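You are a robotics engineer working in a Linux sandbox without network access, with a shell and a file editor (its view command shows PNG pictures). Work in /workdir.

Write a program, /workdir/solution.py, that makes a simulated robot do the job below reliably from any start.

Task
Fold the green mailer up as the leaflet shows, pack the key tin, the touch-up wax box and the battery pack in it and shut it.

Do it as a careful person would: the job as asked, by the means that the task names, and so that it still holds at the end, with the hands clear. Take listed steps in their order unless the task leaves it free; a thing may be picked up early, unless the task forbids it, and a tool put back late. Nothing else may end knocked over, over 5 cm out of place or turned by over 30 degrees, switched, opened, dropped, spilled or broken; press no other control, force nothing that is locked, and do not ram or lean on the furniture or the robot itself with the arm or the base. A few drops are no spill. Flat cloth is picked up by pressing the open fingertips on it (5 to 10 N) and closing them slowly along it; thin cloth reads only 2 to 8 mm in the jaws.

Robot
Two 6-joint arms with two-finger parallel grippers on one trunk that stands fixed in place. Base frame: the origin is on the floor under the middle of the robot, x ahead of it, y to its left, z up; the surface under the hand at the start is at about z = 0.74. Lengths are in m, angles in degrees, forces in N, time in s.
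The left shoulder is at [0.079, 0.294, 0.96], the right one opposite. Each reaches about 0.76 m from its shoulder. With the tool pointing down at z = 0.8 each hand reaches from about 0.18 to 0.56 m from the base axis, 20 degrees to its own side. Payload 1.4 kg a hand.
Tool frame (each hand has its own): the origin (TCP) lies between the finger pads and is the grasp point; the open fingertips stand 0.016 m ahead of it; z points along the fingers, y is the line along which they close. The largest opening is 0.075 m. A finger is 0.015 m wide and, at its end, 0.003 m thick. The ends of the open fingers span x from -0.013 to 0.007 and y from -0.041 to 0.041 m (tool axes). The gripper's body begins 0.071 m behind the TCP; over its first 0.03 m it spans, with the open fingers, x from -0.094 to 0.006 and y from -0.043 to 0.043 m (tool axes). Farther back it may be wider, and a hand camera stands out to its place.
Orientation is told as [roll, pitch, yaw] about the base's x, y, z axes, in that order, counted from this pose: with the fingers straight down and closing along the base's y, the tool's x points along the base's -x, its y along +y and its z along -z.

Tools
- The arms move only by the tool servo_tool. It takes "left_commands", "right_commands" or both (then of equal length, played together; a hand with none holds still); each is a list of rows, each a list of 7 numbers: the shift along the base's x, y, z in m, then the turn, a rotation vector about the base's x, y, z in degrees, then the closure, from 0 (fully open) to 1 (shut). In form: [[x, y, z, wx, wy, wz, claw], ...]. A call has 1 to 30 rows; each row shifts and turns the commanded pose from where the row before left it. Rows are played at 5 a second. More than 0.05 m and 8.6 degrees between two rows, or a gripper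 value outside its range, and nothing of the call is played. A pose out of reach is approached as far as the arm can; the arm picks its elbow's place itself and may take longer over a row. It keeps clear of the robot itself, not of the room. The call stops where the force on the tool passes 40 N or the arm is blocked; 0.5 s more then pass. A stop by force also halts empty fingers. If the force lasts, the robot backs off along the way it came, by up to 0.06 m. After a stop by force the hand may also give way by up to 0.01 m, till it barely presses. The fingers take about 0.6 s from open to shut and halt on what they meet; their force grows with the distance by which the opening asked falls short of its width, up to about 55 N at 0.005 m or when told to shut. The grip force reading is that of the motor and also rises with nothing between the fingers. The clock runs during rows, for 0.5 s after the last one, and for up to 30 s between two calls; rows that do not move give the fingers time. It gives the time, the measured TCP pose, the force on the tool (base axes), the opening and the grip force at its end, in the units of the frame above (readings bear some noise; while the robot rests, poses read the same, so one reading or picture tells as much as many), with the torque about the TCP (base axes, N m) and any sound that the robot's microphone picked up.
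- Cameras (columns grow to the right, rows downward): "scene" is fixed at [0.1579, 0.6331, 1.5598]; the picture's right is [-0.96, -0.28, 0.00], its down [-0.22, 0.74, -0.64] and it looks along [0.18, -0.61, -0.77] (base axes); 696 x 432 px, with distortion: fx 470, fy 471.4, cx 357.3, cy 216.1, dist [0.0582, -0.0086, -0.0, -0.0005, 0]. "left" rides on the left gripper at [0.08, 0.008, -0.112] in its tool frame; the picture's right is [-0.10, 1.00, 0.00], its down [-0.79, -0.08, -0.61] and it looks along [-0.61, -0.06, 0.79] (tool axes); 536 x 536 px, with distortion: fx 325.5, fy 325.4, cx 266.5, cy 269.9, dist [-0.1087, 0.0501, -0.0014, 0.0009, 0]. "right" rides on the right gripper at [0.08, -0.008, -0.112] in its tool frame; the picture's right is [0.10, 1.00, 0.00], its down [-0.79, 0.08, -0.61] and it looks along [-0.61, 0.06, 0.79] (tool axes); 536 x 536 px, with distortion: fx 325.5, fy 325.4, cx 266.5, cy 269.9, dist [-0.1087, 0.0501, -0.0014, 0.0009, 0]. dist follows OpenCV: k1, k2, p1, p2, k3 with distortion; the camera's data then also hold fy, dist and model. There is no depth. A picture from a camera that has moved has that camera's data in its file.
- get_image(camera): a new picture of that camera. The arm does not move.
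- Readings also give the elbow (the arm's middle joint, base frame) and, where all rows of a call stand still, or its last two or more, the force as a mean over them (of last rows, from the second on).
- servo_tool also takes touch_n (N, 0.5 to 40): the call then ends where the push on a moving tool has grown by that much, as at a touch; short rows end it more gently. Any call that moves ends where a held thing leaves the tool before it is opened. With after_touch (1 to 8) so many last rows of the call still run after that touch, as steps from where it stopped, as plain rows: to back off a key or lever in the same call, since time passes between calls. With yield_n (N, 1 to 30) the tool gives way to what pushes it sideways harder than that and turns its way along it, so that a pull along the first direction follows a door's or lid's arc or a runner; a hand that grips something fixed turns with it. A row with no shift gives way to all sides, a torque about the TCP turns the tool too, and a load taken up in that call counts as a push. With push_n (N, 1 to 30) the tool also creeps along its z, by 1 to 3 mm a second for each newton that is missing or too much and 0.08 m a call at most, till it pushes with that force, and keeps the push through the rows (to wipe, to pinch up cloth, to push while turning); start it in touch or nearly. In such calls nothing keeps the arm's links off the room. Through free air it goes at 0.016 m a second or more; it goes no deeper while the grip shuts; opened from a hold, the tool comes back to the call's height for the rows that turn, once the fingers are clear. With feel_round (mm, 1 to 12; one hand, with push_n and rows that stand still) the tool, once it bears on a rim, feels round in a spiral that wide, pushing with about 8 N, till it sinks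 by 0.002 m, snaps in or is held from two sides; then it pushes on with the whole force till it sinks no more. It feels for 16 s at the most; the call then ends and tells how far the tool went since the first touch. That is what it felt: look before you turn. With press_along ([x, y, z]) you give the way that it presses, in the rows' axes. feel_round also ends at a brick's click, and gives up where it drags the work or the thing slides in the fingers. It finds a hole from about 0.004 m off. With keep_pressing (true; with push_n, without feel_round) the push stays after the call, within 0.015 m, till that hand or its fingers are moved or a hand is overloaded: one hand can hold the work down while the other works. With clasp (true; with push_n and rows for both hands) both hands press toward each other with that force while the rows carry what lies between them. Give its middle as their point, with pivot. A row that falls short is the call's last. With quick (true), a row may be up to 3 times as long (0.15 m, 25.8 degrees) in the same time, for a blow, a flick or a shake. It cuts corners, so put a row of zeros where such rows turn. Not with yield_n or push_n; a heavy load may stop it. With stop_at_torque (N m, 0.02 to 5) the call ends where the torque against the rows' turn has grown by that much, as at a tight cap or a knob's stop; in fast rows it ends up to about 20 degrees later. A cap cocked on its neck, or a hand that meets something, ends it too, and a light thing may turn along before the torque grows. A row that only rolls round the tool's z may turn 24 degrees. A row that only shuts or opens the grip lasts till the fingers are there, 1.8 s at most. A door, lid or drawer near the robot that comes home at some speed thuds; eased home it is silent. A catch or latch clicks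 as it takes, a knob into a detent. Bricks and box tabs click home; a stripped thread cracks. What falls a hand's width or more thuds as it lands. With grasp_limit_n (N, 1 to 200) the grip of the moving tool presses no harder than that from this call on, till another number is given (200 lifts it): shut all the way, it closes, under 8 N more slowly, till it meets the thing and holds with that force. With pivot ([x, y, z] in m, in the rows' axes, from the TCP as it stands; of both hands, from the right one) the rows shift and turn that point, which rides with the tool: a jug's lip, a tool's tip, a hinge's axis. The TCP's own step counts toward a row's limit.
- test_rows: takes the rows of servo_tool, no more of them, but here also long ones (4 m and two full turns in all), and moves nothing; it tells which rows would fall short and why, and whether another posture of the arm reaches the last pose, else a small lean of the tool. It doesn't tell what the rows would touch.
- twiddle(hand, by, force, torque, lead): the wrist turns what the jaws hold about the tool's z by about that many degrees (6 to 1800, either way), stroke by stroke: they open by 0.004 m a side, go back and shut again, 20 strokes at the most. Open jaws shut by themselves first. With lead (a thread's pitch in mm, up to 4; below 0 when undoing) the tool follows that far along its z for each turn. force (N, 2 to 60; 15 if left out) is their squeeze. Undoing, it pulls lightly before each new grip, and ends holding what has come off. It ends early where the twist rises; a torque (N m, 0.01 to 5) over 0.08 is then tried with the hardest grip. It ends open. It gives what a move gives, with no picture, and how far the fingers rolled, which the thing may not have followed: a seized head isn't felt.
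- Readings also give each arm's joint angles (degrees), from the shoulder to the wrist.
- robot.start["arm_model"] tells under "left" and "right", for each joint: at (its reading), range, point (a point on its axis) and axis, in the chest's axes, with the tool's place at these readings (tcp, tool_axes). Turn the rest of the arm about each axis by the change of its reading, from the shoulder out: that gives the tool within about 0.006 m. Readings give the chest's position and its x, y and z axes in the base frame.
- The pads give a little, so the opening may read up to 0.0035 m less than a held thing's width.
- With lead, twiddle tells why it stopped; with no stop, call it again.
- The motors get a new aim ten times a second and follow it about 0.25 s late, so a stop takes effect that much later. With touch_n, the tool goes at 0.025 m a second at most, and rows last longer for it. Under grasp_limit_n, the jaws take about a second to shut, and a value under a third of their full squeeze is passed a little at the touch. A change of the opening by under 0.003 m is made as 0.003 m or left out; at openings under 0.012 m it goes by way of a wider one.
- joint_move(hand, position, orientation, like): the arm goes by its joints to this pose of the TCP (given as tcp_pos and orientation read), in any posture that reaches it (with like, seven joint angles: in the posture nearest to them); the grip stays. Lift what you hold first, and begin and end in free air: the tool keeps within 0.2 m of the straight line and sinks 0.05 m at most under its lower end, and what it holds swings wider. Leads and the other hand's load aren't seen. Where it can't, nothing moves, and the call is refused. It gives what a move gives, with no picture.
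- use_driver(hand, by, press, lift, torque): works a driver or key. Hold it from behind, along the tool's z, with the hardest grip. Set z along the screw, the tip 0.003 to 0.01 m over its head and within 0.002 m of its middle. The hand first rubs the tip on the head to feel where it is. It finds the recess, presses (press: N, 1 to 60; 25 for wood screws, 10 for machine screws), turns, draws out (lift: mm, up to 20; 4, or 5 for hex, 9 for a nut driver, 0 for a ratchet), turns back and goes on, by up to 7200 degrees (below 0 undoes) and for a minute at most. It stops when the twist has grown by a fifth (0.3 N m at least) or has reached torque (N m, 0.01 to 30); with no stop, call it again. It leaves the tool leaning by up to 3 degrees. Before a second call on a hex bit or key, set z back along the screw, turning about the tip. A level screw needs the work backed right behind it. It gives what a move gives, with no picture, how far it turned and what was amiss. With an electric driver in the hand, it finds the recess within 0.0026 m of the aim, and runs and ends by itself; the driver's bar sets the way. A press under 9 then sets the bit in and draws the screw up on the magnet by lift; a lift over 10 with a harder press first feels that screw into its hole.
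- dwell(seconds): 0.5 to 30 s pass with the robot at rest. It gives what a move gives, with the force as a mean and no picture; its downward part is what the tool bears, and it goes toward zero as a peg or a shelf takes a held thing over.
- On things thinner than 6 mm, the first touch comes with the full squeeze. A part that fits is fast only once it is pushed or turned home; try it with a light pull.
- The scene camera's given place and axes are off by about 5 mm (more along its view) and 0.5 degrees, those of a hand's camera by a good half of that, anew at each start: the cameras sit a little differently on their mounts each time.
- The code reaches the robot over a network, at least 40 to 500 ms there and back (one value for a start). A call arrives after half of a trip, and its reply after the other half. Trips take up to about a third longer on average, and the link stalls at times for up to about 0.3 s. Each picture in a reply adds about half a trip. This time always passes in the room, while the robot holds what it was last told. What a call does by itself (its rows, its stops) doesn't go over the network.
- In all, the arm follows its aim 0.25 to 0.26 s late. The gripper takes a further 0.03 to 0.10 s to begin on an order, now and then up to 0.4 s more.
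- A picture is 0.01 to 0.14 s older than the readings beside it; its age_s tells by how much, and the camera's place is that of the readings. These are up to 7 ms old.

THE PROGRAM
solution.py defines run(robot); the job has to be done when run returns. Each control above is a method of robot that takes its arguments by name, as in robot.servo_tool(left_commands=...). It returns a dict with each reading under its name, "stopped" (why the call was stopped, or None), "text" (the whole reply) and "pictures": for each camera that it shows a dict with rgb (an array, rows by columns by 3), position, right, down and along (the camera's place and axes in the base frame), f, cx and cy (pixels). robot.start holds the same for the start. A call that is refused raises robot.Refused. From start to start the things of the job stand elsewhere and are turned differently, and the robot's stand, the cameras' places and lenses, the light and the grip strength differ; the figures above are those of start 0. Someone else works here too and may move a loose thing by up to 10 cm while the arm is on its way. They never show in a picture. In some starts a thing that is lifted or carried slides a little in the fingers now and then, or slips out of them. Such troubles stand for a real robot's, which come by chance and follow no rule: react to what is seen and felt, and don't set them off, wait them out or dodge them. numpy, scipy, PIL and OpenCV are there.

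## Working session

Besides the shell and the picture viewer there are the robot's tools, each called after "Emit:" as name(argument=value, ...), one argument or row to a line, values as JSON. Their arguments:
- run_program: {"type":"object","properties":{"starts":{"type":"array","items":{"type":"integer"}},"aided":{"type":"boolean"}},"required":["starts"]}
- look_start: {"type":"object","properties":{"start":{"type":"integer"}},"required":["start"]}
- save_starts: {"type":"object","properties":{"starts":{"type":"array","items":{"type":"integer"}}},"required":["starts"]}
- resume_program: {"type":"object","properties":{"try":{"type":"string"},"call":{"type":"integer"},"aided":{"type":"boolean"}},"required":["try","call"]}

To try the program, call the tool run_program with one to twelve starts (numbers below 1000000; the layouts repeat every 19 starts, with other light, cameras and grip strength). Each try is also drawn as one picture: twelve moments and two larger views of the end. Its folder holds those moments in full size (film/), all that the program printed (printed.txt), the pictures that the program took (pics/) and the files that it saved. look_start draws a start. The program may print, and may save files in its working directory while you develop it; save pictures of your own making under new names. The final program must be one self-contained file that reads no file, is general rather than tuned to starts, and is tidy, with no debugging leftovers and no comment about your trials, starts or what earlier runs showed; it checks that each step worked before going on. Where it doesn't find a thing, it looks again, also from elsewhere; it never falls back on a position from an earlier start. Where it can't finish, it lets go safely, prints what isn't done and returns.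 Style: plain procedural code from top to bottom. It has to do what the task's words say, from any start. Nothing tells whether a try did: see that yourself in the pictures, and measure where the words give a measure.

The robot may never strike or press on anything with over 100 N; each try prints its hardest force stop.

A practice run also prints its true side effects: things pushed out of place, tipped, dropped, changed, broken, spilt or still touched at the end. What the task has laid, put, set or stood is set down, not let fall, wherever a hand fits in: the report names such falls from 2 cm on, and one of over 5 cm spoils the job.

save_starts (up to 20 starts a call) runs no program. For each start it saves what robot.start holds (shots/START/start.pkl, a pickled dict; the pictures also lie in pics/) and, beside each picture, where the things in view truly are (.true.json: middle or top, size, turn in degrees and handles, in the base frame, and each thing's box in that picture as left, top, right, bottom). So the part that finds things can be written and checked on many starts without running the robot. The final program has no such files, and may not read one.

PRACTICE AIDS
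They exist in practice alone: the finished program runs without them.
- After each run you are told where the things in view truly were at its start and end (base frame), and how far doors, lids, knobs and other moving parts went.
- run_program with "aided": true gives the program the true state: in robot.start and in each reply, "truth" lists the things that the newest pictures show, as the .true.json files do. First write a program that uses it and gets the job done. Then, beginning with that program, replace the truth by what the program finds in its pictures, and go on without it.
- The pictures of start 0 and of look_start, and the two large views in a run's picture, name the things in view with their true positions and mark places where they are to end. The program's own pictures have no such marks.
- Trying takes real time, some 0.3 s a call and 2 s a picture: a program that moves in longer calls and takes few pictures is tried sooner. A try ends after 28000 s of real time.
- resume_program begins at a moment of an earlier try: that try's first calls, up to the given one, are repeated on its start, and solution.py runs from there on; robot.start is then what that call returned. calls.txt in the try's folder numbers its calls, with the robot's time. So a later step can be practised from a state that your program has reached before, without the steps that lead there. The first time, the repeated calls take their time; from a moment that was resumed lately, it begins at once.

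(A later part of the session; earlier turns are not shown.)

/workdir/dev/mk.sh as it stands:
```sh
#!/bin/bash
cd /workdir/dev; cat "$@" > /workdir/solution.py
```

```bash
cat /tmp/log.txt | tail -40; cd /workdir/src; cat h_close.py; cat z_run.py
```

```text
left (378, 8, 0) 22/53 23/13 24/5 | 14/58 15/15 3/1 3/-2 5/-2 8/-2 11/-4 8/5 15/72
left (360, -15, -7) 22/53 5/13 3/5 | 13/58 14/15 11/1 11/-2 13/-2 15/-2 16/-4 15/5 14/72
left (360, 30, 7) 22/53 22/13 23/5 | -3/58 13/15 -6/1 -6/-2 -3/-2 -0/-2 4/-4 -0/5 15/72
left (410, -15, 7) 21/53 22/13 22/5 | -4/58 -5/15 -13/1 -13/-2 -11/-2 -9/-2 -5/-4 -9/5 -3/72
left (410, 35, -7) 24/53 29/13 30/5 | 14/58 14/15 13/1 13/-2 13/-2 13/-2 13/-4 13/5 13/72
left (350, 8, 0) 22/53 20/13 19/5 | 14/58 15/15 1/1 1/-2 3/-2 6/-2 10/-4 6/5 14/72
right (378, 8, 0) 22/52 22/14 23/5 | 16/58 15/15 -2/1 -2/-6 -0/-5 3/-4 6/-6 3/3 16/74
right (360, -15, -7) 23/52 22/14 22/5 | -4/58 5/15 -10/1 -11/-6 -8/-5 -4/-4 0/-6 -4/3 13/74
right (360, 30, 7) 22/52 5/14 3/5 | 14/58 15/15 5/1 5/-6 7/-5 9/-4 12/-6 9/3 15/74
right (410, -15, 7) 23/52 27/14 28/5 | 13/58 13/15 14/1 14/-6 14/-5 14/-4 14/-6 14/3 13/74
right (410, 35, -7) 15/52 23/14 22/5 | -11/58 -10/15 -16/1 -16/-6 -14/-5 -12/-4 -8/-6 -12/3 -8/74
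right (350, 8, 0) 22/52 20/14 19/5 | 13/58 13/15 -5/1 -5/-6 -2/-5 1/-4 5/-6 1/3 16/74


# ---------------------------------------------------------------- shutting

def sideways(h, away=0.0):
    """Tool axes for the jaws to go round the standing lid from the side. Farther off, the tool turns a little
    to spare the wrist."""
    return sided(h, rz(2 + away / 9)) @ across(h, 0, 65 - away / 12)


def lid_grip(h, away=0.0):
    return at(on_panel("lid", spot(h, 176, 68, 0)) - away * sideways(h)[:, 2], sideways(h, away))


def hold_lid(h):
    """Pinches the lid across the flat wing."""
    swing(h, lid_grip(h, 100), 40)
    confirm(h)
    glide(h, [lid_grip(h, 85), lid_grip(h)], 20)
    set_gap(h, 0, grasp_limit_n=200)
    may_have_moved(4, 1.5)
    say(h); peek(h)


def release_lid(h):
    p, R = true_pose(h)
    glide(h, [(p, R), (p, R, 40), (p - 70 * R[:, 2], R)], 20)


def bend(h, panel, hinge, out, length, reach, most):
    """Pushes a wing or the flap forward round its crease with one finger. Past square, the other finger
    closes in behind the lid."""
    R, start = sideways(h), np.clip(angle(panel) - 20, 0, 72)

    def pose(a, away=0.0, share=1.0):
        angles, gap = {panel: a}, 58 if a < 98 else reach * np.sin(a * RAD) + 8
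        point, behind = (on_panel(panel, hinge + reach * out - d * UP, angles)
                         for d in (away + 2 + 3 * np.cos(a * RAD / 2) ** 2, 99))
        force = unit(point - behind) * share * crease_moment(a) * length / 190 / reach
        return (*pushing(h, point, R, force, pad(-SIDE[h], gap)), gap)

    p, axes, _ = pose(start, 19, 0)
    swing(h, (p - 70 * axes[:, 2], mailer_frame()[1] @ sideways(h, 110)), 58)
    confirm(h)
    glide(h, [pose(start, 19, 0)], 20)
    glide(h, [pose(a) for a in np.arange(most, start, -9)[::-1]], 12)
    say(h); peek(h)
    if most < 120:
        glide(h, [pose(a, 3, 0) for a in (80, 65, 50, 35)], 15)


def fold_flap(h, most):
    """Folds the flap only so far that its spring will press it against the front wall, which keeps the lid shut."""
    hold_lid(OTHER[h])
    bend(h, "flap", spot(h, 236.3, 20, 0), vec(1, 0, 0), 165, 42, most)
    expect("flap", 58, 8)
    back_out(h, 80)
    release_lid(OTHER[h])


def fold_wing(h):
    """Pinches a wing flat against the lid, so that it will spring back to a little past square."""
    hinge, out = spot(h, 166, 87.2, 0), spot(h, 0, 1, 0)
    bend(h, h + " wing", hinge, out, 105, 36, 135)
    glide(h, [(*at(on_panel("lid", hinge - 26 * out + (gap / 2 - 6) * UP), sideways(h)), gap) for gap in (38, 30, 22, 14)], 12)
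    set_gap(h, 0, grasp_limit_n=200)
    say(h); peek(h)
    expect(h + " wing", 100, 5)
    may_have_moved(4, 1.5)


def release_wing(h):
    """Opens the jaws round the lid and the wing, which springs back, and draws the hand off."""
    p, R = true_pose(h)
    forward = mailer_frame()[1] @ vec(-1, 0, 0)
    glide(h, [(p, R)] + [(p + forward * (gap / 2 - 6), R, gap) for gap in (14, 34, 54, 72)]
          + [(p + mailer_frame()[1] @ spot(h, -30, 110, 20), R)], 20)


def fold_wings():
    """One hand holds the lid while the other folds its wing, and then by that wing's pinch."""
    h = "right" if angle("right wing") > angle("left wing") + 20 else "left"
    hold_lid(OTHER[h])
    fold_wing(h)
    release_lid(OTHER[h])
    fold_wing(OTHER[h])
    for h in HANDS:
        release_wing(h)
    may_have_moved(6, 3)


def lid_force(point, moment, toward_hinge=0.0):
    """The force at a point of the lid that turns it down with this moment."""
    lever = (point - on_panel("lid", vec(122.1, 0, 0))) * [1, 0, 1]
    return ry(-90) @ unit(lever) * moment / np.linalg.norm(lever) - unit(lever) * toward_hinge


def ridge_pose(h, slope, flap, toward_hinge, away=0.0):
    """The hand's pose astride the flap's crease, with one fingertip on the lid and one on the flap. Till the flap
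    is square, the finger stays far out on it, or the lid would give way instead. A push toward the lid's hinge
    keeps the fingers from sliding off. On a steep lid the jaws stand askew, which spares the wrist."""
    angles, shy = {"lid": slope, "flap": flap}, np.interp(flap, (90, 112), (1, 0))
    ridge = on_panel("lid", vec(236.3, 0, -HALF_CARD), angles)
    behind = on_panel("lid", vec(np.interp(flap, (60, 100), (209, 187)), 0, -HALF_CARD - 2 * shy), angles)
    before = on_panel("flap", vec(273 + 10 * shy, 0, -HALF_CARD), angles)
    span = behind - before
    back = np.arctan2(span[2], span[0]) / RAD
    z = across(h, max(back, np.interp(slope, (0, 20), (-12, -26))), np.interp(slope, (35, 60), (54, 45)))[:, 2]
    span[1] = -span @ z / z[1]
    gap, y = min(np.linalg.norm(span), OPENING), SIDE[h] * unit(span)
    middle = ridge + (behind - ridge) * gap / np.linalg.norm(span) - unit(span) * gap / 2
    force = lid_force(middle, 0.92 * crease_moment(slope, S.lid_rest), toward_hinge)
    pose = pushing(h, middle + away * ry(-back) @ UP, np.c_[np.cross(y, z), y, z], force, vec(6, 0, 16))
    return (*pose, gap - 2 * (gap < 70))


def follow_lid(h):
    """Pushes the lid on with the finger that lies on it, while the other one rises over the front wall."""
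    def pose(slope, back, gap, moment):
        point = on_panel("lid", vec(187, 0, -HALF_CARD), {"lid": slope})
        return (*pushing(h, point, across(h, back, 45), lid_force(point, moment), vec(6, SIDE[h] * gap / 2, 16)), gap)

    for row in ((70, 12, 56, 400), (78, 2, 64, 520), (85, -4, 75, 640)):
        push(h, [pose(*row)], 5)
        say(h); peek(OTHER[h])
    ease_off(h, 10 * UP, 70 * UP)


def raise_lid(h):
    """Bends a lid that leans forward upright again, from under its flap. The other hand holds the box down
    by the front end of a side wall."""
    o, start = OTHER[h], angle("lid")

    def on_wall(force, away=0.0):
        return pushing(o, spot(o, -42, 86 + away, 70 + away), sided(o, rx(-66) @ DOWN), -UP * force)

    def under_flap(slope, y=50.0, below=6.0):
        point = on_panel("flap", spot(h, 276, y, below), {"lid": slope})
        return at(point, lid_axes(h, spot(h, 0, y, 115), 25))

    swing(o, on_wall(0, 60), 0)
    confirm(o)
    glide(o, [on_wall(0, 12), on_wall(0), on_wall(5), on_wall(10)], 12)
    say(o); peek('scene')
    swing(h, under_flap(start, 150, 18), 0)
    glide(h, [under_flap(start, 50, 18)], 15)
    say(h); peek('scene')
    glide(h, [under_flap(slope) for slope in np.linspace(start, -18, 9)], 12)
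    say(h); peek('scene')
    glide(h, [under_flap(-5), under_flap(8, 50, 14), under_flap(8, 160, 14)], 15)
    ease_off(o, 10 * UP, spot(o, 0, 60, 60))
    expect("lid", 4, 6)
    may_have_moved(5, 2)


def tuck_flap():
    """Squeezes the flap toward the lid, and lowers the two till the flap's end is behind the front wall."""
    h = "left" if S.x[2] > 0 else "right"
    o, S.lid_rest = OTHER[h], max(angle("lid"), 0)

    def lower(*stages):
        for slope, flap, force in stages:
            glide(h, [ridge_pose(h, max(slope, S.lid_rest), flap, force)], 5)
            say(h); peek(o)

    swing(o, rest_pose(o, 85), OPENING)
    p, R, _ = ridge_pose(h, S.lid_rest, 60, 0, 32)
    swing(h, (p - 60 * R[:, 2], ry(-8) @ R), OPENING)
    confirm(h)
    glide(h, [ridge_pose(h, S.lid_rest, 60, 0, away) for away in (32, 10)], 15)
    lower((4, 62, 2), (8, 71, 3.2), (12, 81, 4.7), (14, 91, 6.2), (17, 102, 8.6), (21, 112, 10.3))
    expect("lid", 20, 9)
    expect("flap", 105, 14)
    may_have_moved(6, 2)
    confirm(o)
    if angle("flap") < 103 or angle("lid") > 31:
        raise Trouble("the flap is not bent far enough")
    lower((33, 112, 6.6), (43, 112, 4.2), (52, 112, 2.9), (60, 112, 1.9), (68, 112, 1.7))
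    follow_lid(h)
    expect("lid", 86, 8)
    expect("flap", 92, 5)
    may_have_moved(10, 3)


def press_lid(h):
    def pose(slope, moment):
        point = on_panel("lid", vec(212, 0, -5), {"lid": slope})
        return pushing(h, point, across(h, 8, 25), lid_force(point, moment))

    start = min(angle("lid"), 88)
    p, R = pose(start, 0)
    swing(OTHER[h], far_pose(OTHER[h]))
    swing(h, (p + 50 * UP, R), 0)
    confirm(h)
    glide(h, [(p + 8 * UP, R)], 20)
    push(h, [pose(slope, 950) for slope in np.linspace(start, 91, 4)] + [pose(91, 1400)], 5)
    say(h); peek(h)
    S.pressed_home = tip_place(h)[2] < 66
    ease_off(h, 10 * UP, 70 * UP)
    expect("lid", 90, 2)
    expect("flap", 90, 2)
    may_have_moved(4, 2)


# ---------------------------------------------------------------- the job

def withdraw():
    """Sets down what is carried, and takes both hands off the mailer."""
    for h in HANDS:
        S.aim[h] = read_pose(S.reply, h)
        p, R = S.aim[h]
        if S.carried and S.gap[h] == 0 and S.reply[h + "_finger_gap"] > 0.01:
            play({h: steps((p, R, 0), (vec(*p[:2], TABLE + 20), R, 0), 10)}, touch_n=8)
            release(h)
            p, R = S.aim[h]
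        if p[2] < TABLE + 200:
            gap = max(S.gap[h], S.reply[h + "_finger_gap"] * 1000 + 18)
            away = 50 * UP - 50 * R[:, 2] if R[2, 2] < -0.6 else -140 * R[:, 2]
            play({h: [(p, R, gap)] * 3 + steps((p, R, gap), (p + away, R, gap), 20)})
    S.carried = None


def attempt(aim, step):
    """Does a step, and takes the hands off if it runs into trouble. Tells whether it ran through."""
    try:
        step()
        return True
    except (Trouble, S.robot.Refused) as trouble:
        print("%s: %s" % (aim, trouble))
        withdraw()
        may_have_moved(8, 3)
        return False


def achieve(aim, is_done, step, check, tries=3):
    """Does a step and checks it, till its aim is reached. The step is told how often it has been tried."""
    for count in range(tries):
        if not is_done():
            attempt(aim, lambda: step(count))
            if not attempt(aim, check):
                check()
    if not is_done():
        raise Trouble(aim)
    stage(aim)


def make_room(goal):
    """Sets aside the things that lie in the way, and squares the blank up on the table."""
    squared = vec(np.clip(S.x[0], 310, goal[0]), goal[1], 0)

    def route():
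        return S.x[PLACE], S.x[PLACE] if near(squared, 26, 10) else squared, goal

    def blocking():
        return [thing for thing in S.things if in_the_way(thing.size, thing.place, route())]

    def step(count):
        if not blocking():
            slide_blank(squared)
            survey()
        for thing in blocking():
            set_aside(thing, route())

    def check():
        find_things(S.things)
        track(S.views[:1], 0.45)

    achieve("making room for the blank", lambda: near(squared, 26, 10) and not blocking(), step, check, 9)


def square_box(goal, shift=16, yaw=6):
    achieve("squaring the box up", lambda: near(goal, shift, yaw), lambda count: shift_box(goal), survey)


def fold_walls(goal):
    def bend_up(h):
        achieve("bending the %s side's end up" % h, lambda: angle(h + " inner") > 18, lambda count: raise_handle(h),
                lambda: survey(h + " inner"), 4)

    def raise_back(count):
        bend_up("left")
        fold_back("left", goal, 159 + min(2 * count, 4))

    def raise_front(force):
        if not near(goal, 45, 18):
            fetch_blank("left", goal)
            survey()
        fold_front("left", force)

    bend_up("right")
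    achieve("raising the back wall", lambda: angle("back") > 64, raise_back, lambda: survey("back", "front", "left inner"), 4)
    for force in (29, 34, 38):
        if angle("front") < 78:
            attempt("raising the front wall", lambda: raise_front(force))
            survey("front")
    achieve("raising the front wall", lambda: angle("front") > 68, lambda count: raise_front(34), lambda: survey("front"), 2)


def turn_ears_in(h, goal, most, enough):
    square_box(goal)
    hold(OTHER[h], spot(h, 0, -40, 0), upright(OTHER[h], 27, 10))
    fold_ears(h, most, enough)
    back_out(OTHER[h])


def check_side(h):
    """Looks at a side wall after a try to lock it, for the shape that the click suggests and else for the other.
    One that has sprung open may have any shape."""
    for locked in (S.clicks > 0, S.clicks == 0):
        if locked:
            for name in ("outer", "top", "inner", "front ear", "back ear"):
                expect(h + " " + name, 90, 0.5)
            expect("front", 88.5, 1.2)
            expect("back", 89.5, 1.2)
        else:
            for name, value, spread in (("outer", min(angle(h + " outer"), 50), 10), ("top", 28, 10), ("inner", 68, 15),
                                        ("front ear", 76, 10), ("back ear", 76, 10)):
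                expect(h + " " + name, value, spread)
            may_have_bent(0 if is_locked(OTHER[h]) else 9, "front", "back")
        survey(h + " outer")
        if is_locked(h) == locked:
            break


def fold_sides(goal):
    ears = {h: (h + " front ear", h + " back ear") for h in HANDS}
    for h in ("right", "left"):
        achieve("folding the %s ears in" % h, lambda: min(map(angle, ears[h])) >= 60,
                lambda count: turn_ears_in(h, goal, 142 + 4 * count, 60), lambda: survey(*ears[h]))
    for h in ("right", "left"):
        def roll(count):
            """Once the end walls are upright, the side wall jams under an ear that stands out."""
            S.clicks = 0
            most, enough = (158, 78) if is_locked(OTHER[h]) else (146, 60)
            if angle(h + " outer") < 25 and min(map(angle, ears[h])) < enough:
                turn_ears_in(h, goal, most, enough)
                survey(*ears[h])
            square_box(goal)
            roll_side(h)

        achieve("locking the %s side" % h, lambda: is_locked(h), roll, lambda: check_side(h))


def pack_things(goal):
    for thing in S.things:
        def step(count):
            square_box(goal, 45, 14)
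            pack(thing)

        def check():
            if not lies_in_box(thing):
                survey()
                find_things([thing])

        achieve("packing the " + thing.name, lambda: lies_in_box(thing), step, check, 5)
        thing.packed = True
    survey()


def shut_box():
    def squared(step):
        def do(count):
            achieve("standing the lid up", lambda: angle("lid") < 16, lambda _: raise_lid("left"), lambda: survey("lid", "flap"), 2)
            square_box(vec(378, 8, 0), 15, 5)
            step(count)
        return do

    wings = "left wing", "right wing"
    achieve("folding the flap", lambda: angle("flap") > 45, squared(lambda count: fold_flap("left", 96 + 6 * count)),
            lambda: survey("flap"))
    achieve("folding the wings", lambda: min(map(angle, wings)) > 84, squared(lambda count: fold_wings()), lambda: survey(*wings))
    achieve("tucking the flap in", lambda: angle("lid") > 62, squared(lambda count: tuck_flap()), lambda: survey("lid", "flap"), 4)
    achieve("pressing the lid shut", lambda: S.pressed_home and angle("lid") > 76, lambda count: press_lid("left"),
            lambda: survey("lid"), 5)


def run(robot):
    begin(robot)
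    S.things = list_things()
    try:
        first_shots = [make_shot(robot.start, name) for name in robot.start["pictures"]]
        find_mailer(vec(370, 0, 0), vec(230, 260, 180))
        for h in HANDS:
            learn_arm(h)
        find_things(S.things)
        find_table(S.views + first_shots)
        goal = vec(np.clip(max(min(S.x[0] - 15, 405), S.table.near + 142), 390, 420), np.clip(S.x[1], 20, 50), 0)
        make_room(goal)
        fold_walls(goal)
        fold_sides(goal)
        pack_things(goal)
        shut_box()
        print("The mailer is folded, packed and shut.")
    except (Trouble, robot.Refused) as trouble:
        print("Not done: %s, and what comes after it." % trouble)
        withdraw()
```

```bash
cd /workdir/src; cat /tmp/rl.py; cat mk.sh dall.sh; cat e9.py; wc -l *.py; ls ../old ../runs | tail -60
```

```text
import sys,pickle; sys.path.insert(0,'/workdir')
import os; os.chdir('/tmp')
import solution as s
from solution import *
S.__dict__.update(pickle.load(open('/workdir/runs/088_start318/c473.pkl','rb')))
for h in HANDS:
  o=OTHER[h]
  for pl in ((378,8,0),(360,-15,-7),(360,30,7),(410,-15,7),(410,35,-7),(350,8,0)):
    S.x[PLACE]=pl; expect('flap',55,1); expect('lid',52,1)
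    def on_wall(force, away=0.0): return pushing(o, spot(o, -42, 86 + away, 70 + away), sided(o, rx(-66) @ DOWN), -UP * force)
    def under(slope, y=50.0, below=6.0):
        point = on_panel("flap", spot(h, 276, y, below), {"lid": slope})
        return at(point, lid_axes(h, spot(h, 0, y, 115), 25))
    def e(hh,f):
        try: p=f(); return f"{ease(hh,p,0):.0f}/{clearances(hh,[(*p,0)])[0]:.0f}"
        except Trouble: return 'X'
    out=[e(o,lambda:on_wall(0,60)),e(o,lambda:on_wall(0,12)),e(o,lambda:on_wall(0)),'|',e(h,lambda:under(52,150,18)),e(h,lambda:under(52,100,18)),e(h,lambda:under(52,50,18))]
    for a in (52,30,10,-18):
        expect('lid',a,1); out.append(e(h,lambda:under(a)))
    expect('lid',4,1); out+= [e(h,lambda:under(8,50,14)),e(h,lambda:under(8,160,14))]
    print(h,pl,*out)
#!/bin/bash
# mk.sh experiment.py : development build;  mk.sh : final build
cd /workdir/src
if [ -n "$1" ]; then cat [a-w]_*.py x_dev.py "$@" > /workdir/solution.py
else cat [a-w]_*.py z_run.py | grep -v -E '^\s*(say|peek|note|stage)\(' > /workdir/solution.py; python3 -m py_compile /workdir/solution.py; grep -n -E '\b(say|peek|note|stage|DEV|save|load)\b' /workdir/solution.py; fi
#!/bin/bash
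( python3 dry.py 0,1,2,3,4,5,6,7,8,9 "$@" > /tmp/d1.txt 2>&1 & python3 dry.py 10,11,12,13,14,15,16,17,18 "$@" > /tmp/d2.txt 2>&1; wait )
cat /tmp/d1.txt /tmp/d2.txt | grep -v "^   " | cut -c1-200 | tr '\n' ';' | sed 's/;\([0-9][0-9]* \)/\n\1/g; s/DRY //g; s/\.//g; s/  */ /g; s/\[ /[/g; s/ dry ok//g; s/aside //g' | cut -c1-260; echo
_achieve=achieve
class Enough(Exception): pass
def achieve(aim,*a):
    _achieve(aim,*a)
    if aim=="raising the back wall": raise Enough()
_run=run
def run(robot):
    try: _run(robot)
    except Enough: print('ENOUGH')
_peek=peek
def peek(*cams,tag=''):
    _peek(*cams,tag=tag)
def tell(tag):
    r=S.robot.get_image(camera='scene'); T={t['name']:t for t in r.get('truth',[])}
    out=[]
    for n in ('','lid','right lid wing','left lid wing','tuck flap','right front ear','left front ear','right outer wall','left outer wall','left inner wall'):
        t=T.get(('green mailer '+n).strip())
        if t: out.append(f"{n or 'base'}{np.round(in_mailer_frame(np.array(t['centre'])*1000)).astype(int)}")
    print('  POS',tag,' '.join(out), 'grip',S.reply['left_grasp_force'],S.reply['left_finger_gap'])
def prop_lid(h, goal):
    o = OTHER[h]
    take_handle(h)
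    tell('taken'); say(h)
    move_by_handle(h, goal, 39)
    say(h); peek(h); tell('tilted')
    if S.reply[h + "_finger_gap"] < 0.001:
        raise Trouble("the side wall is not held")
    swing(o, lid_pose(o, spot(o, 140, 182, 100), 90), 0)
    say(o); peek(o); tell('beside')
    glide(o, [lid_pose(o, spot(o, x, y, z), 28) for x, y, z in ((142, 175, 72), (148, 68, 72))], 15)
    say(o); peek(o); tell('under')
    glide(o, [lid_pose(o, spot(o, x, y, z), 28) for x, y, z in ((135, 68, 115), (128, 68, 140))], 15)
    say(o); peek('scene'); tell('up')
    drop_handle(h, 32)
    tell('dropped')
    S.x[PLACE] += -28, 0, -6 * SIDE[h]
    expect("base", 25, 2.5)
    may_have_moved(15, 4)
   126 a_kin.py
   165 b_model.py
   264 c_vision.py
   223 d_motion.py
   137 dry.py
    41 dry_hooks.py
    38 e9.py
   233 e_find.py
   486 f_fold.py
   229 g_pack.py
    17 geo.py
   202 h_close.py
    21 t1.py
    17 t9.py
    89 x_dev.py
   194 z_run.py
  2482 total
076_start203
076_start210
076_start211
077_start163
078_start212
078_start213
078_start214
078_start215
078_start216
078_start217
078_start218
078_start219
078_start220
078_start221
078_start222
078_start223
079_start217
079_start218
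079_start221
079_start223
080_start217
081_start217
082_start217
083_start217
084_start223
085_start138
085_start142
085_start156
085_start159
085_start161
085_start165
085_start213
085_start218
085_start222
085_start223
086_start224
086_start225
086_start226
086_start227
086_start228
086_start229
086_start230
086_start231
086_start232
086_start233
086_start234
086_start235
087_start159
087_start226
087_start233
088_start309
088_start311
088_start312
088_start313
088_start314
088_start315
088_start316
088_start317
088_start318
088_start321
```

```bash
cd /workdir/src; cat a_kin.py b_model.py d_motion.py
```

```text
"""Folds the green mailer, packs the three things in it and shuts it.

Lengths are in mm and angles in degrees; metres appear only in the robot's calls.
The mailer's frame has its origin under the middle of its base, x toward the lid, y to the left.
"""
import re
from types import SimpleNamespace

import cv2
import numpy as np
from scipy import ndimage
from scipy.spatial import ConvexHull
from scipy.spatial.transform import Rotation

S = SimpleNamespace()

HANDS = ("left", "right")
SIDE = {"left": 1, "right": -1}
OTHER = {"left": "right", "right": "left"}
TABLE = 740.0
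DOWN = np.diag([-1.0, 1.0, -1.0])
UP = np.array([0.0, 0.0, 1.0])
TIP = np.array([0.0, 0.0, 16.0])
OPENING = 75.0
RAD = np.pi / 180


class Trouble(Exception):
    pass


# ---------------------------------------------------------------- rotations and arms

def vec(*v):
    return np.array(v, float)


def unit(v):
    return np.asarray(v, float) / np.linalg.norm(v)


def turn(w):
    """Matrix of the rotation vector w."""
    return cv2.Rodrigues(np.asarray(w, float) * RAD)[0]


def turn_of(R):
    return Rotation.from_matrix(R).as_rotvec(degrees=True)


def rx(a):
    return turn([a, 0, 0])


def ry(a):
    return turn([0, a, 0])


def rz(a):
    return turn([0, 0, a])


JOINT_RANGE = np.array([[-148, 173], [-88, 118], [2, 175], [-88, 88], [2, 178], [-118, 118]], float)


def arm_chain(h, q):
    """TCP, tool axes, and a point and the direction of each joint's axis at the angles q."""
    s = SIDE[h]
    points = np.array([[60, 300, 919.1], [80, 300, 960], [80, 300, 1224], [20, 300, 1469],
                       [-19.5, 300, 1543], [20, 264.7, 1543]]) * [1, s, 1]
    axes = np.array([[0, 0, -s], [0, 1, 0], [0, 1, 0], [0, 1, 0], [-s, 0, 0], [0, 1, 0]], float)
    R, t = np.eye(3), np.zeros(3)
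    for j in range(6):
        points[j], axes[j] = t + R @ points[j], R @ axes[j]
        step = turn(axes[j] * q[j])
        R, t = step @ R, points[j] + step @ (t - points[j])
    return t + R @ [64, 133.7 * s, 1543], R @ [[1, 0, 0], [0, 0, -s], [0, s, 0]], points, axes


def arm_pose(h, q):
    return arm_chain(h, q)[:2]


def arm_angles(h, p, R):
    """Joint angles for a tool pose, and how far they are inside the arm's range."""
    mirror = np.diag([1.0, SIDE[h], 1.0])
    R = mirror @ R @ mirror
    wrist = mirror @ p - R @ [44, 0, 166.3] - [60, 300, 960]
    q1 = -np.arctan2(wrist[1], wrist[0]) / RAD
    R = rz(q1) @ R
    q5 = np.arccos(np.clip(-R[1, 2], -1, 1)) / RAD
    pitch = np.arctan2(R[0, 2], R[2, 2]) / RAD % 360
    roll = (ry(pitch) @ rx(-q5)).T @ R @ rx(-90)
    x = np.hypot(*wrist[:2]) - 20 - 74 * np.sin(pitch * RAD)
    z = wrist[2] - 74 * np.cos(pitch * RAD)
    upper, fore = 264.0, np.hypot(60, 245)
    bend = np.arccos(np.clip((x * x + z * z - upper ** 2 - fore ** 2) / (2 * upper * fore), -1, 1))
    q2 = (np.arctan2(x, z) - np.arctan2(fore * np.sin(bend), upper + fore * np.cos(bend))) / RAD
    q3 = (bend + np.arctan2(60, 245)) / RAD
    q = vec(q1, q2, q3, pitch - q2 - q3, q5, np.arctan2(roll[0, 2], roll[0, 0]) / RAD)
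    spare = min((q - JOINT_RANGE[:, 0]).min(), (JOINT_RANGE[:, 1] - q).min(), upper + fore - np.hypot(x, z) - 4)
    return q, spare


def block(x, y, z):
    return np.array([[a, b, c] for a in x for b in y for c in z], float)


def tube(a, b, radius):
    along = unit(b - a)
    u = unit(np.cross(along, [0.3, 0.5, 0.8]))
    ring = [np.cos(t) * u + np.sin(t) * np.cross(along, u) for t in np.arange(10) * np.pi / 5]
    return np.vstack([a + (b - a) * k + radius * np.array(ring) for k in np.linspace(0, 1, 6)])


def arm_parts(h, q, gap):
    """Convex point sets that cover the fingers, the gripper and the arm."""
    p, R, points, axes = arm_chain(h, q)
    parts = [np.vstack([block((back, 6), (s * gap / 2, s * (gap / 2 + thick)), (z,))
                        for z, back, thick in ((16, -6, 2), (-40, -50, 21), (-66, -94, 28))]) for s in (1, -1)]
    parts += [block((-94, 6), (-45, 45), (-101, -66)), tube(vec(-44, 0, -100), vec(-44, 0, -200), 33),
              block((-14, 40, 102), (-20, 20), (-136, -108))]
    wrist = p - R @ [44, 0, 166.3]
    return [part @ R.T + p for part in parts] + [
        tube(wrist - 35 * SIDE[h] * axes[4], wrist + 90 * SIDE[h] * axes[4], 34), tube(wrist, points[3], 42),
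        tube(points[3], points[2], 50), tube(points[2], points[1], 50)]


# ---------------------------------------------------------------- the mailer

CARD = 2.8
HALF_CARD = CARD / 2


def cut_out():
    """Each panel as its parent, a point and the direction of its hinge, and its outline in the flat blank.
    The base counts as hinged to the table at the blank's front edge, about which the blank is tilted once."""
    def mirrored(points):
        return [(x, -y) for x, y in points[::-1]]

    def whole(points):
        return points + mirrored(points)

    panels = {
        "base": (None, (-121.8, 0), (0, -1), whole([(-59, 98.3), (59, 98.3)])),
        "front": ("base", (-59, 0), (0, 1), whole([(-121.8, 10), (-121.8, 95.1), (-59, 95.1)])),
        "back": ("base", (59, 0), (0, -1), whole([(59, 95.1), (119.5, 95.1), (122.1, 88)])),
        "lid": ("back", (122.1, 0), (0, -1), whole([(122.1, 87.2), (236.3, 87.2)])),
        "flap": ("lid", (236.3, 0), (0, -1),
                 whole([(236.3, 82.5), (273, 82.5), (283, 79.5), (290.2, 71.7), (293, 62)]))}
    ear = [(63, 95.1), (63, 147), (66, 150), (104, 150), (117.7, 124), (119.7, 95.1)]
    wing = [(123.5, 87.2), (129, 105), (141, 120), (157, 132.3), (173, 141.1), (210, 141.1), (228.6, 87.2)]
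    for h, s in SIDE.items():
        for name, parent, outline in (
                ("front ear", "front", [(-x, y) for x, y in ear[::-1]]),
                ("back ear", "back", ear),
                ("outer", "base", [(-59.5, 98.3), (-59.5, 161.4), (59.5, 161.4), (59.5, 98.3)]),
                ("top", h + " outer", [(-56, 161.4), (-55.6, 168.2), (55.6, 168.2), (56, 161.4)]),
                ("inner", h + " top", [(-55.6, 168.2), (-52.5, 229.6), (52.5, 229.6), (55.6, 168.2)]),
                ("wing", "lid", wing)):
            panels[h + " " + name] = (parent, (0, s * outline[0][1]), (s, 0), outline if s > 0 else mirrored(outline))
    return panels


PANELS = cut_out()
NAMES = list(PANELS)
OUTLINES = [np.array(PANELS[name][3], float) for name in NAMES]


def lineage(name):
    return [] if name is None else [name] + lineage(PANELS[name][0])


CARRIES = np.array([[a in lineage(b) for b in NAMES] for a in NAMES])


def inside(points, outline, margin=0.0):
    """Which points lie within a convex outline, by at least the margin."""
    sides = np.roll(outline, -1, 0) - outline
    sides = sides / np.linalg.norm(sides, axis=1)[:, None]
    d = points[..., None, :] - outline
    return (d[..., 0] * sides[:, 1] - d[..., 1] * sides[:, 0] >= margin).all(-1)


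def outline_marks():
    """Points along all outlines: place, outward direction, panel, and the hinge they lie on (0 on a cut edge)."""
    marks = []
    for i, outline in enumerate(OUTLINES):
        for a, b in zip(outline, np.roll(outline, -1, 0)):
            length = np.linalg.norm(b - a)
            count = int((length - 3) / 4)
            for k in range(count):
                t = (b - a) / length
                p, out = a + t * (1.5 + (length - 3) * (k + 0.5) / count), vec(-t[1], t[0])
                beyond = [j for j, other in enumerate(OUTLINES) if j != i and inside(p + out, other)]
                notch = p[0] < -120 and abs(p[1]) < 10
                tab = abs(p[1]) > 229 and 18 < abs(p[0]) < 42
                if not (notch or tab):
                    marks.append((*p, *out, i, max(i, beyond[0]) if beyond else 0))
    marks = np.array(marks)
    return marks[:, :2], marks[:, 2:4], marks[:, 4].astype(int), marks[:, 5].astype(int)


MARK_AT, MARK_OUT, MARK_PANEL, MARK_HINGE = outline_marks()

# The estimate holds the mailer's place, its hinge angles and the errors of the arms and the cameras.
PLACE = np.arange(3)
HINGES = 3 + np.arange(len(NAMES))
ANGLE = dict(zip(NAMES, HINGES))
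OFFSET = {"left": 20 + np.arange(6), "right": 26 + np.arange(6)}
SAG = {"left": 32 + np.arange(6), "right": 38 + np.arange(6)}
MOUNT = {"left": 44 + np.arange(6), "right": 50 + np.arange(6), "scene": 56 + np.arange(6)}
SAG_SPREAD = vec(0.25, 0.3, 0.35, 0.5, 0.4, 0.5)


def begin_estimate():
    spread = np.full(62, 0.15)
    spread[PLACE], spread[ANGLE["base"]] = (20, 20, 5), 0
    for h in HANDS:
        spread[OFFSET[h]] = 1, 0.8, 1, 2.5, 1.4, 2
        spread[SAG[h]] = SAG_SPREAD
        spread[MOUNT[h]] = 0.25, 0.25, 0.25, 2, 2, 2
    spread[MOUNT["scene"]] = 0.4, 0.4, 0.4, 4, 4, 6
    S.x, S.cov = np.zeros(len(spread)), np.diag(spread ** 2)
    S.seen_at = {h: np.zeros(6) for h in HANDS}


def angle(name):
    return S.x[ANGLE[name]]


def expect(name, value, spread):
    i = ANGLE[name]
    S.x[i] = value
    S.cov[i, :] = S.cov[:, i] = 0
    S.cov[i, i] = spread ** 2


def may_have_moved(shift, yaw):
    S.cov[PLACE, PLACE] += vec(shift, shift, yaw) ** 2


def may_have_bent(spread, *names):
    i = [ANGLE[name] for name in names]
    S.cov[i, i] += spread ** 2


def near(goal, shift, yaw):
    return np.linalg.norm(S.x[:2] - goal[:2]) < shift and abs(S.x[2] - goal[2]) < yaw


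def unsure_hinges(spread):
    return np.flatnonzero(S.cov[HINGES, HINGES] > spread ** 2)


def mailer_frame(x=None):
    x = S.x if x is None else x
    return vec(x[0], x[1], TABLE), rz(x[2])


def in_mailer_frame(points):
    origin, axes = mailer_frame()
    return (points - origin) @ axes


def panel_frames(x):
    """Origin and axes of each panel's mid-plane in the base frame, for points given as in the flat blank."""
    origin, R = mailer_frame(x)
    frames, table = {}, (origin + [0, 0, HALF_CARD], R)
    for name, (parent, point, axis, _) in PANELS.items():
        t, R = frames.get(parent, table)
        fold, point = turn(vec(*axis, 0) * x[ANGLE[name]]), vec(*point, 0)
        frames[name] = t + R @ (point - fold @ point), R @ fold
    return frames


def on_panel(name, point, angles=None):
    """Where a point of a panel is in the mailer's frame, with some of the hinges set to other angles."""
    x = S.x.copy()
    x[PLACE] = 0
    for hinge, value in (angles or {}).items():
        x[ANGLE[hinge]] = value
    t, R = panel_frames(x)[name]
    return t + R @ np.asarray(point, float) - [0, 0, TABLE]


def card_points(x, spacing, panels=CARRIES[0]):
    """Points spread evenly over these panels, in the base frame."""
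    grid = block(np.arange(-118, 293, spacing), np.arange(-226 // spacing + 1, 226 // spacing + 1) * spacing, (0,))
    return np.vstack([t + grid[inside(grid[:, :2], outline)] @ R.T
                      for (t, R), outline, use in zip(panel_frames(x).values(), OUTLINES, panels) if use])


# ---------------------------------------------------------------- moving

STIFFNESS = vec(5200, 5200, 4000, 330, 300, 170)


def begin(robot):
    S.robot, S.reply = robot, robot.start
    S.aim = {h: read_pose(robot.start, h) for h in HANDS}
    S.gap = {h: OPENING for h in HANDS}
    S.clicks, S.carried, S.pressed_home = 0, None, False
    begin_estimate()


def pad(sign, gap):
    """The end of one finger's pad, in the tool's frame."""
    return vec(0, sign * gap / 2, 16)


def at(point, R, tip=TIP):
    """The TCP pose that puts a point of the tool at a point of the mailer's frame."""
    origin, axes = mailer_frame()
    return origin + axes @ (np.asarray(point, float) - R @ tip), axes @ R


def pushing(h, point, R, force, tip=TIP):
    """The pose to ask of the soft joints, so that the tool stands at the point and pushes with this force."""
    p, R = at(point, R, tip)
    q, spare = arm_angles(h, p, R)
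    if spare < -3:
        raise Trouble("a place is out of the %s hand's reach" % h)
    _, _, points, axes = arm_chain(h, q)
    return arm_pose(h, q + np.cross(axes, p + R @ tip - points) @ mailer_frame()[1] @ force / STIFFNESS)


def reached(h, p, R):
    """Where the tool truly is when it reads this pose."""
    q = arm_angles(h, p, R)[0]
    return arm_pose(h, q + joint_error(h, q))


def true_pose(h):
    return reached(h, *read_pose(S.reply, h))


def tip_place(h, tip=TIP):
    """Where a point of the tool is, in the mailer's frame."""
    p, R = true_pose(h)
    return in_mailer_frame(p + R @ tip)


def aim_for(h, pose):
    q = arm_angles(h, *pose)[0]
    q, spare = arm_angles(h, *arm_pose(h, q - joint_error(h, q)))
    if spare < 0.5 or arm_angles(h, *pose)[1] < -3:
        raise Trouble("a place is out of the %s hand's reach" % h)
    return arm_pose(h, q)


def ease(h, pose, gap=OPENING):
    """How far a pose is from the end of the arm's range, and from the plate on the robot's chest."""
    q, spare = arm_angles(h, *pose)
    points = np.vstack(arm_parts(h, q, gap)[:5])
    plate = np.hypot(np.maximum(points[:, 0] - 165, 0), np.maximum(np.abs(points[:, 2] - 822) - 23, 0)).min()
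    return min(spare, plate - 22)


def leaned(h, pose, tip=TIP):
    """The pose with the tool leaning about its tip, as far as the arm needs to reach there with ease."""
    p, R = pose
    point = p + R @ tip
    axis = unit(np.cross(point - [60, 300 * SIDE[h], 0], [0, 0, 1]))
    for lean in range(0, 70, 3):
        tilted = turn(axis * lean) @ R
        if arm_angles(h, point - tilted @ tip, tilted)[1] > 9:
            return point - tilted @ tip, tilted
    return pose


def line(h, poses, step=30.0):
    """Rows along straight lines through the poses. A pose may carry the jaws' gap as a third item."""
    rows = [(*S.aim[h], S.gap[h])]
    for pose in poses:
        rows += steps(rows[-1], (*aim_for(h, pose[:2]), pose[2] if len(pose) > 2 else rows[-1][2]), step)
    return rows[1:]


def arc(h, poses, gap=None):
    """Rows along which all joints turn evenly from pose to pose. The jaws shut at once, but open late."""
    angles, path = [arm_angles(h, *pose)[0] for pose in [S.aim[h]] + [aim_for(h, pose) for pose in poses]], []
    for q0, q1 in zip(angles, angles[1:]):
        fine = [arm_pose(h, q0 + (q1 - q0) * k / 8) for k in range(9)]
        count = int(8 * max(max(np.linalg.norm(a[0] - b[0]) / 40, np.linalg.norm(turn_of(a[1] @ b[1].T)) / 8)
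                            for a, b in zip(fine, fine[1:]))) + 1
        path += [arm_pose(h, q0 + (q1 - q0) * k / count) for k in range(1, count + 1)]
    gap = S.gap[h] if gap is None else gap
    return [(*pose, gap if 2 * k >= len(path) else min(gap, S.gap[h])) for k, pose in enumerate(path, 1)]


def clearances(h, rows):
    """About how far the hand and the arm are from the standing parts of the mailer, at each of these true poses."""
    frames = list(panel_frames(S.x).values())
    card = np.vstack([card_points(S.x, 16)] + [t + MARK_AT[MARK_PANEL == i][::2] @ R[:, :2].T for i, (t, R) in enumerate(frames)])
    card, room = card[card[:, 2] > TABLE + 12], []
    for p, R, gap in rows:
        hulls = [ConvexHull(part).equations for part in arm_parts(h, arm_angles(h, p, R)[0], gap)[:7]]
        room.append(min((card @ faces[:, :3].T + faces[:, 3]).max(1).min(initial=99) for faces in hulls))
    return np.array(room)


def free_way(h, pose, gap=None):
    """Rows through free air to the pose, by a detour where the direct way would come too near the mailer."""
    ways = []
    for detour in ([], [rest_pose(h)], [far_pose(h)]):
        rows = arc(h, detour + [pose], gap)
        room = clearances(h, [(*reached(h, p, R), width) for p, R, width in rows])
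        nearness = (np.maximum(22 - room, 0) ** 2).sum() / 20
        ways.append((len(rows) + nearness, rows))
        if nearness < 2:
            break
    return min(ways, key=lambda way: way[0])[1]


def steps(start, end, step=45.0, swivel=8.0):
    """Rows along the straight line between two poses with their gaps."""
    (p0, R0, gap0), (p1, R1, gap1) = start, end
    w = turn_of(R1 @ R0.T)
    count = int(max(np.linalg.norm(p1 - p0) / step, np.linalg.norm(w) / swivel)) + 1
    return [(p0 + (p1 - p0) * k, turn(w * k) @ R0, gap0 + (gap1 - gap0) * k) for k in np.arange(1, count + 1) / count]


def play(paths, **options):
    """Plays rows for one hand or both. Tells whether all of them were played. Card that slips between the
    jaws stops a call like a lost thing; unless a thing is carried, the rows then go on."""
    while any(paths.values()):
        count, commands = min(30, max(len(rows) for rows in paths.values())), {}
        for h, rows in paths.items():
            commands[h + "_commands"] = []
            for p1, R1, gap in (rows + [rows[-1]] * count)[:count]:
                p0, R0 = S.aim[h]
                row = [*(p1 - p0) / 1000, *turn_of(R1 @ R0.T), np.clip(1 - gap / OPENING, 0, 1)]
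                commands[h + "_commands"].append([float(value) for value in row])
                S.aim[h], S.gap[h] = (p1, R1), gap
        S.reply = S.robot.servo_tool(**commands, **options)
        stop = S.reply["stopped"] or ""
        S.clicks += str(S.reply.get("heard")).count("click")
        if stop or any("out of reach" in key for key in S.reply):
            for h in HANDS if "force" in stop else paths:
                S.aim[h] = read_pose(S.reply, h)
            if "left the tool" not in stop or S.carried:
                return False
            row = re.search(r"row (\d+)", stop)
            done = int(row.group(1)) - 1 if row else count - 1
            paths = {h: rows[min(done, len(rows) - 1):] for h, rows in paths.items()}
            paths = {h: steps((*S.aim[h], rows[0][2]), rows[0]) + rows[1:] for h, rows in paths.items()}
        elif all(len(rows) <= count for rows in paths.values()):
            break
        else:
            paths = {h: rows[min(count, len(rows) - 1):] for h, rows in paths.items()}
    return True


def move(paths, **options):
    if not play(paths, **options):
        raise Trouble("a hand was stopped on its way")


def glide(h, poses, step=30.0):
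    move({h: line(h, poses, step)})


def push(h, poses, step):
    """Like glide, where a stop by force is no harm. Tells whether the hand got to the end."""
    return play({h: line(h, poses, step)})


def travel(poses, gap=None, **options):
    """Moves through free air. A hand that is stopped or falls short tries once more; if the other hand is in its
    way and idle, that one makes room first."""
    for near_enough in (9, 22):
        play({h: free_way(h, pose, gap) for h, pose in poses.items()}, **options)
        if all(np.linalg.norm(read_pose(S.reply, h)[0] - aim_for(h, pose)[0]) < near_enough for h, pose in poses.items()):
            return
        S.aim.update({h: read_pose(S.reply, h) for h in poses})
        for h in HANDS:
            if h not in poses and "other arm" in S.reply["text"] and S.gap[h] == OPENING and tip_place(h)[2] > 120:
                play({h: free_way(h, far_pose(h))})
    raise Trouble("a hand was stopped on its way")


def swing(h, pose, gap=None):
    travel({h: pose}, gap, grasp_limit_n=200)


def set_gap(h, gap, **options):
    play({h: [(*S.aim[h], gap)]}, **options)


def squeeze(h, force):
    """Changes the force of a grip. The gripper leaves small changes out, so it may have to open a little first."""
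    set_gap(h, 0, grasp_limit_n=force)
    for wider in (4, 5, 6):
        if (S.reply[h + "_grasp_force"] > 22) != (force > 22):
            set_gap(h, S.reply[h + "_finger_gap"] * 1000 + wider)
            set_gap(h, 0, grasp_limit_n=force)


def sided(h, R):
    """A pose of the left hand, as it is for the left hand or mirrored for the right one."""
    mirror = np.diag([1.0, SIDE[h], 1.0])
    return mirror @ R @ mirror


def far_pose(h):
    """A pose in which the arm leaves the scene camera a free view."""
    return (vec(225, 530, 990), rz(25) @ DOWN) if h == "left" else (vec(290, -420, 960), rz(10) @ DOWN)


def rest_pose(h, back=0.0):
    """A pose above the mailer from which the hand's camera sees all of it; drawn back, it also stands lower."""
    x = max(np.clip(S.x[0] - 45, 300, 400) - 0.7 * back, 262)
    return vec(x, np.clip(S.x[1], -100, 100) + 125 * SIDE[h], 990 - back), sided(h, rz(-30) @ ry(-15 - back / 5) @ DOWN)
```

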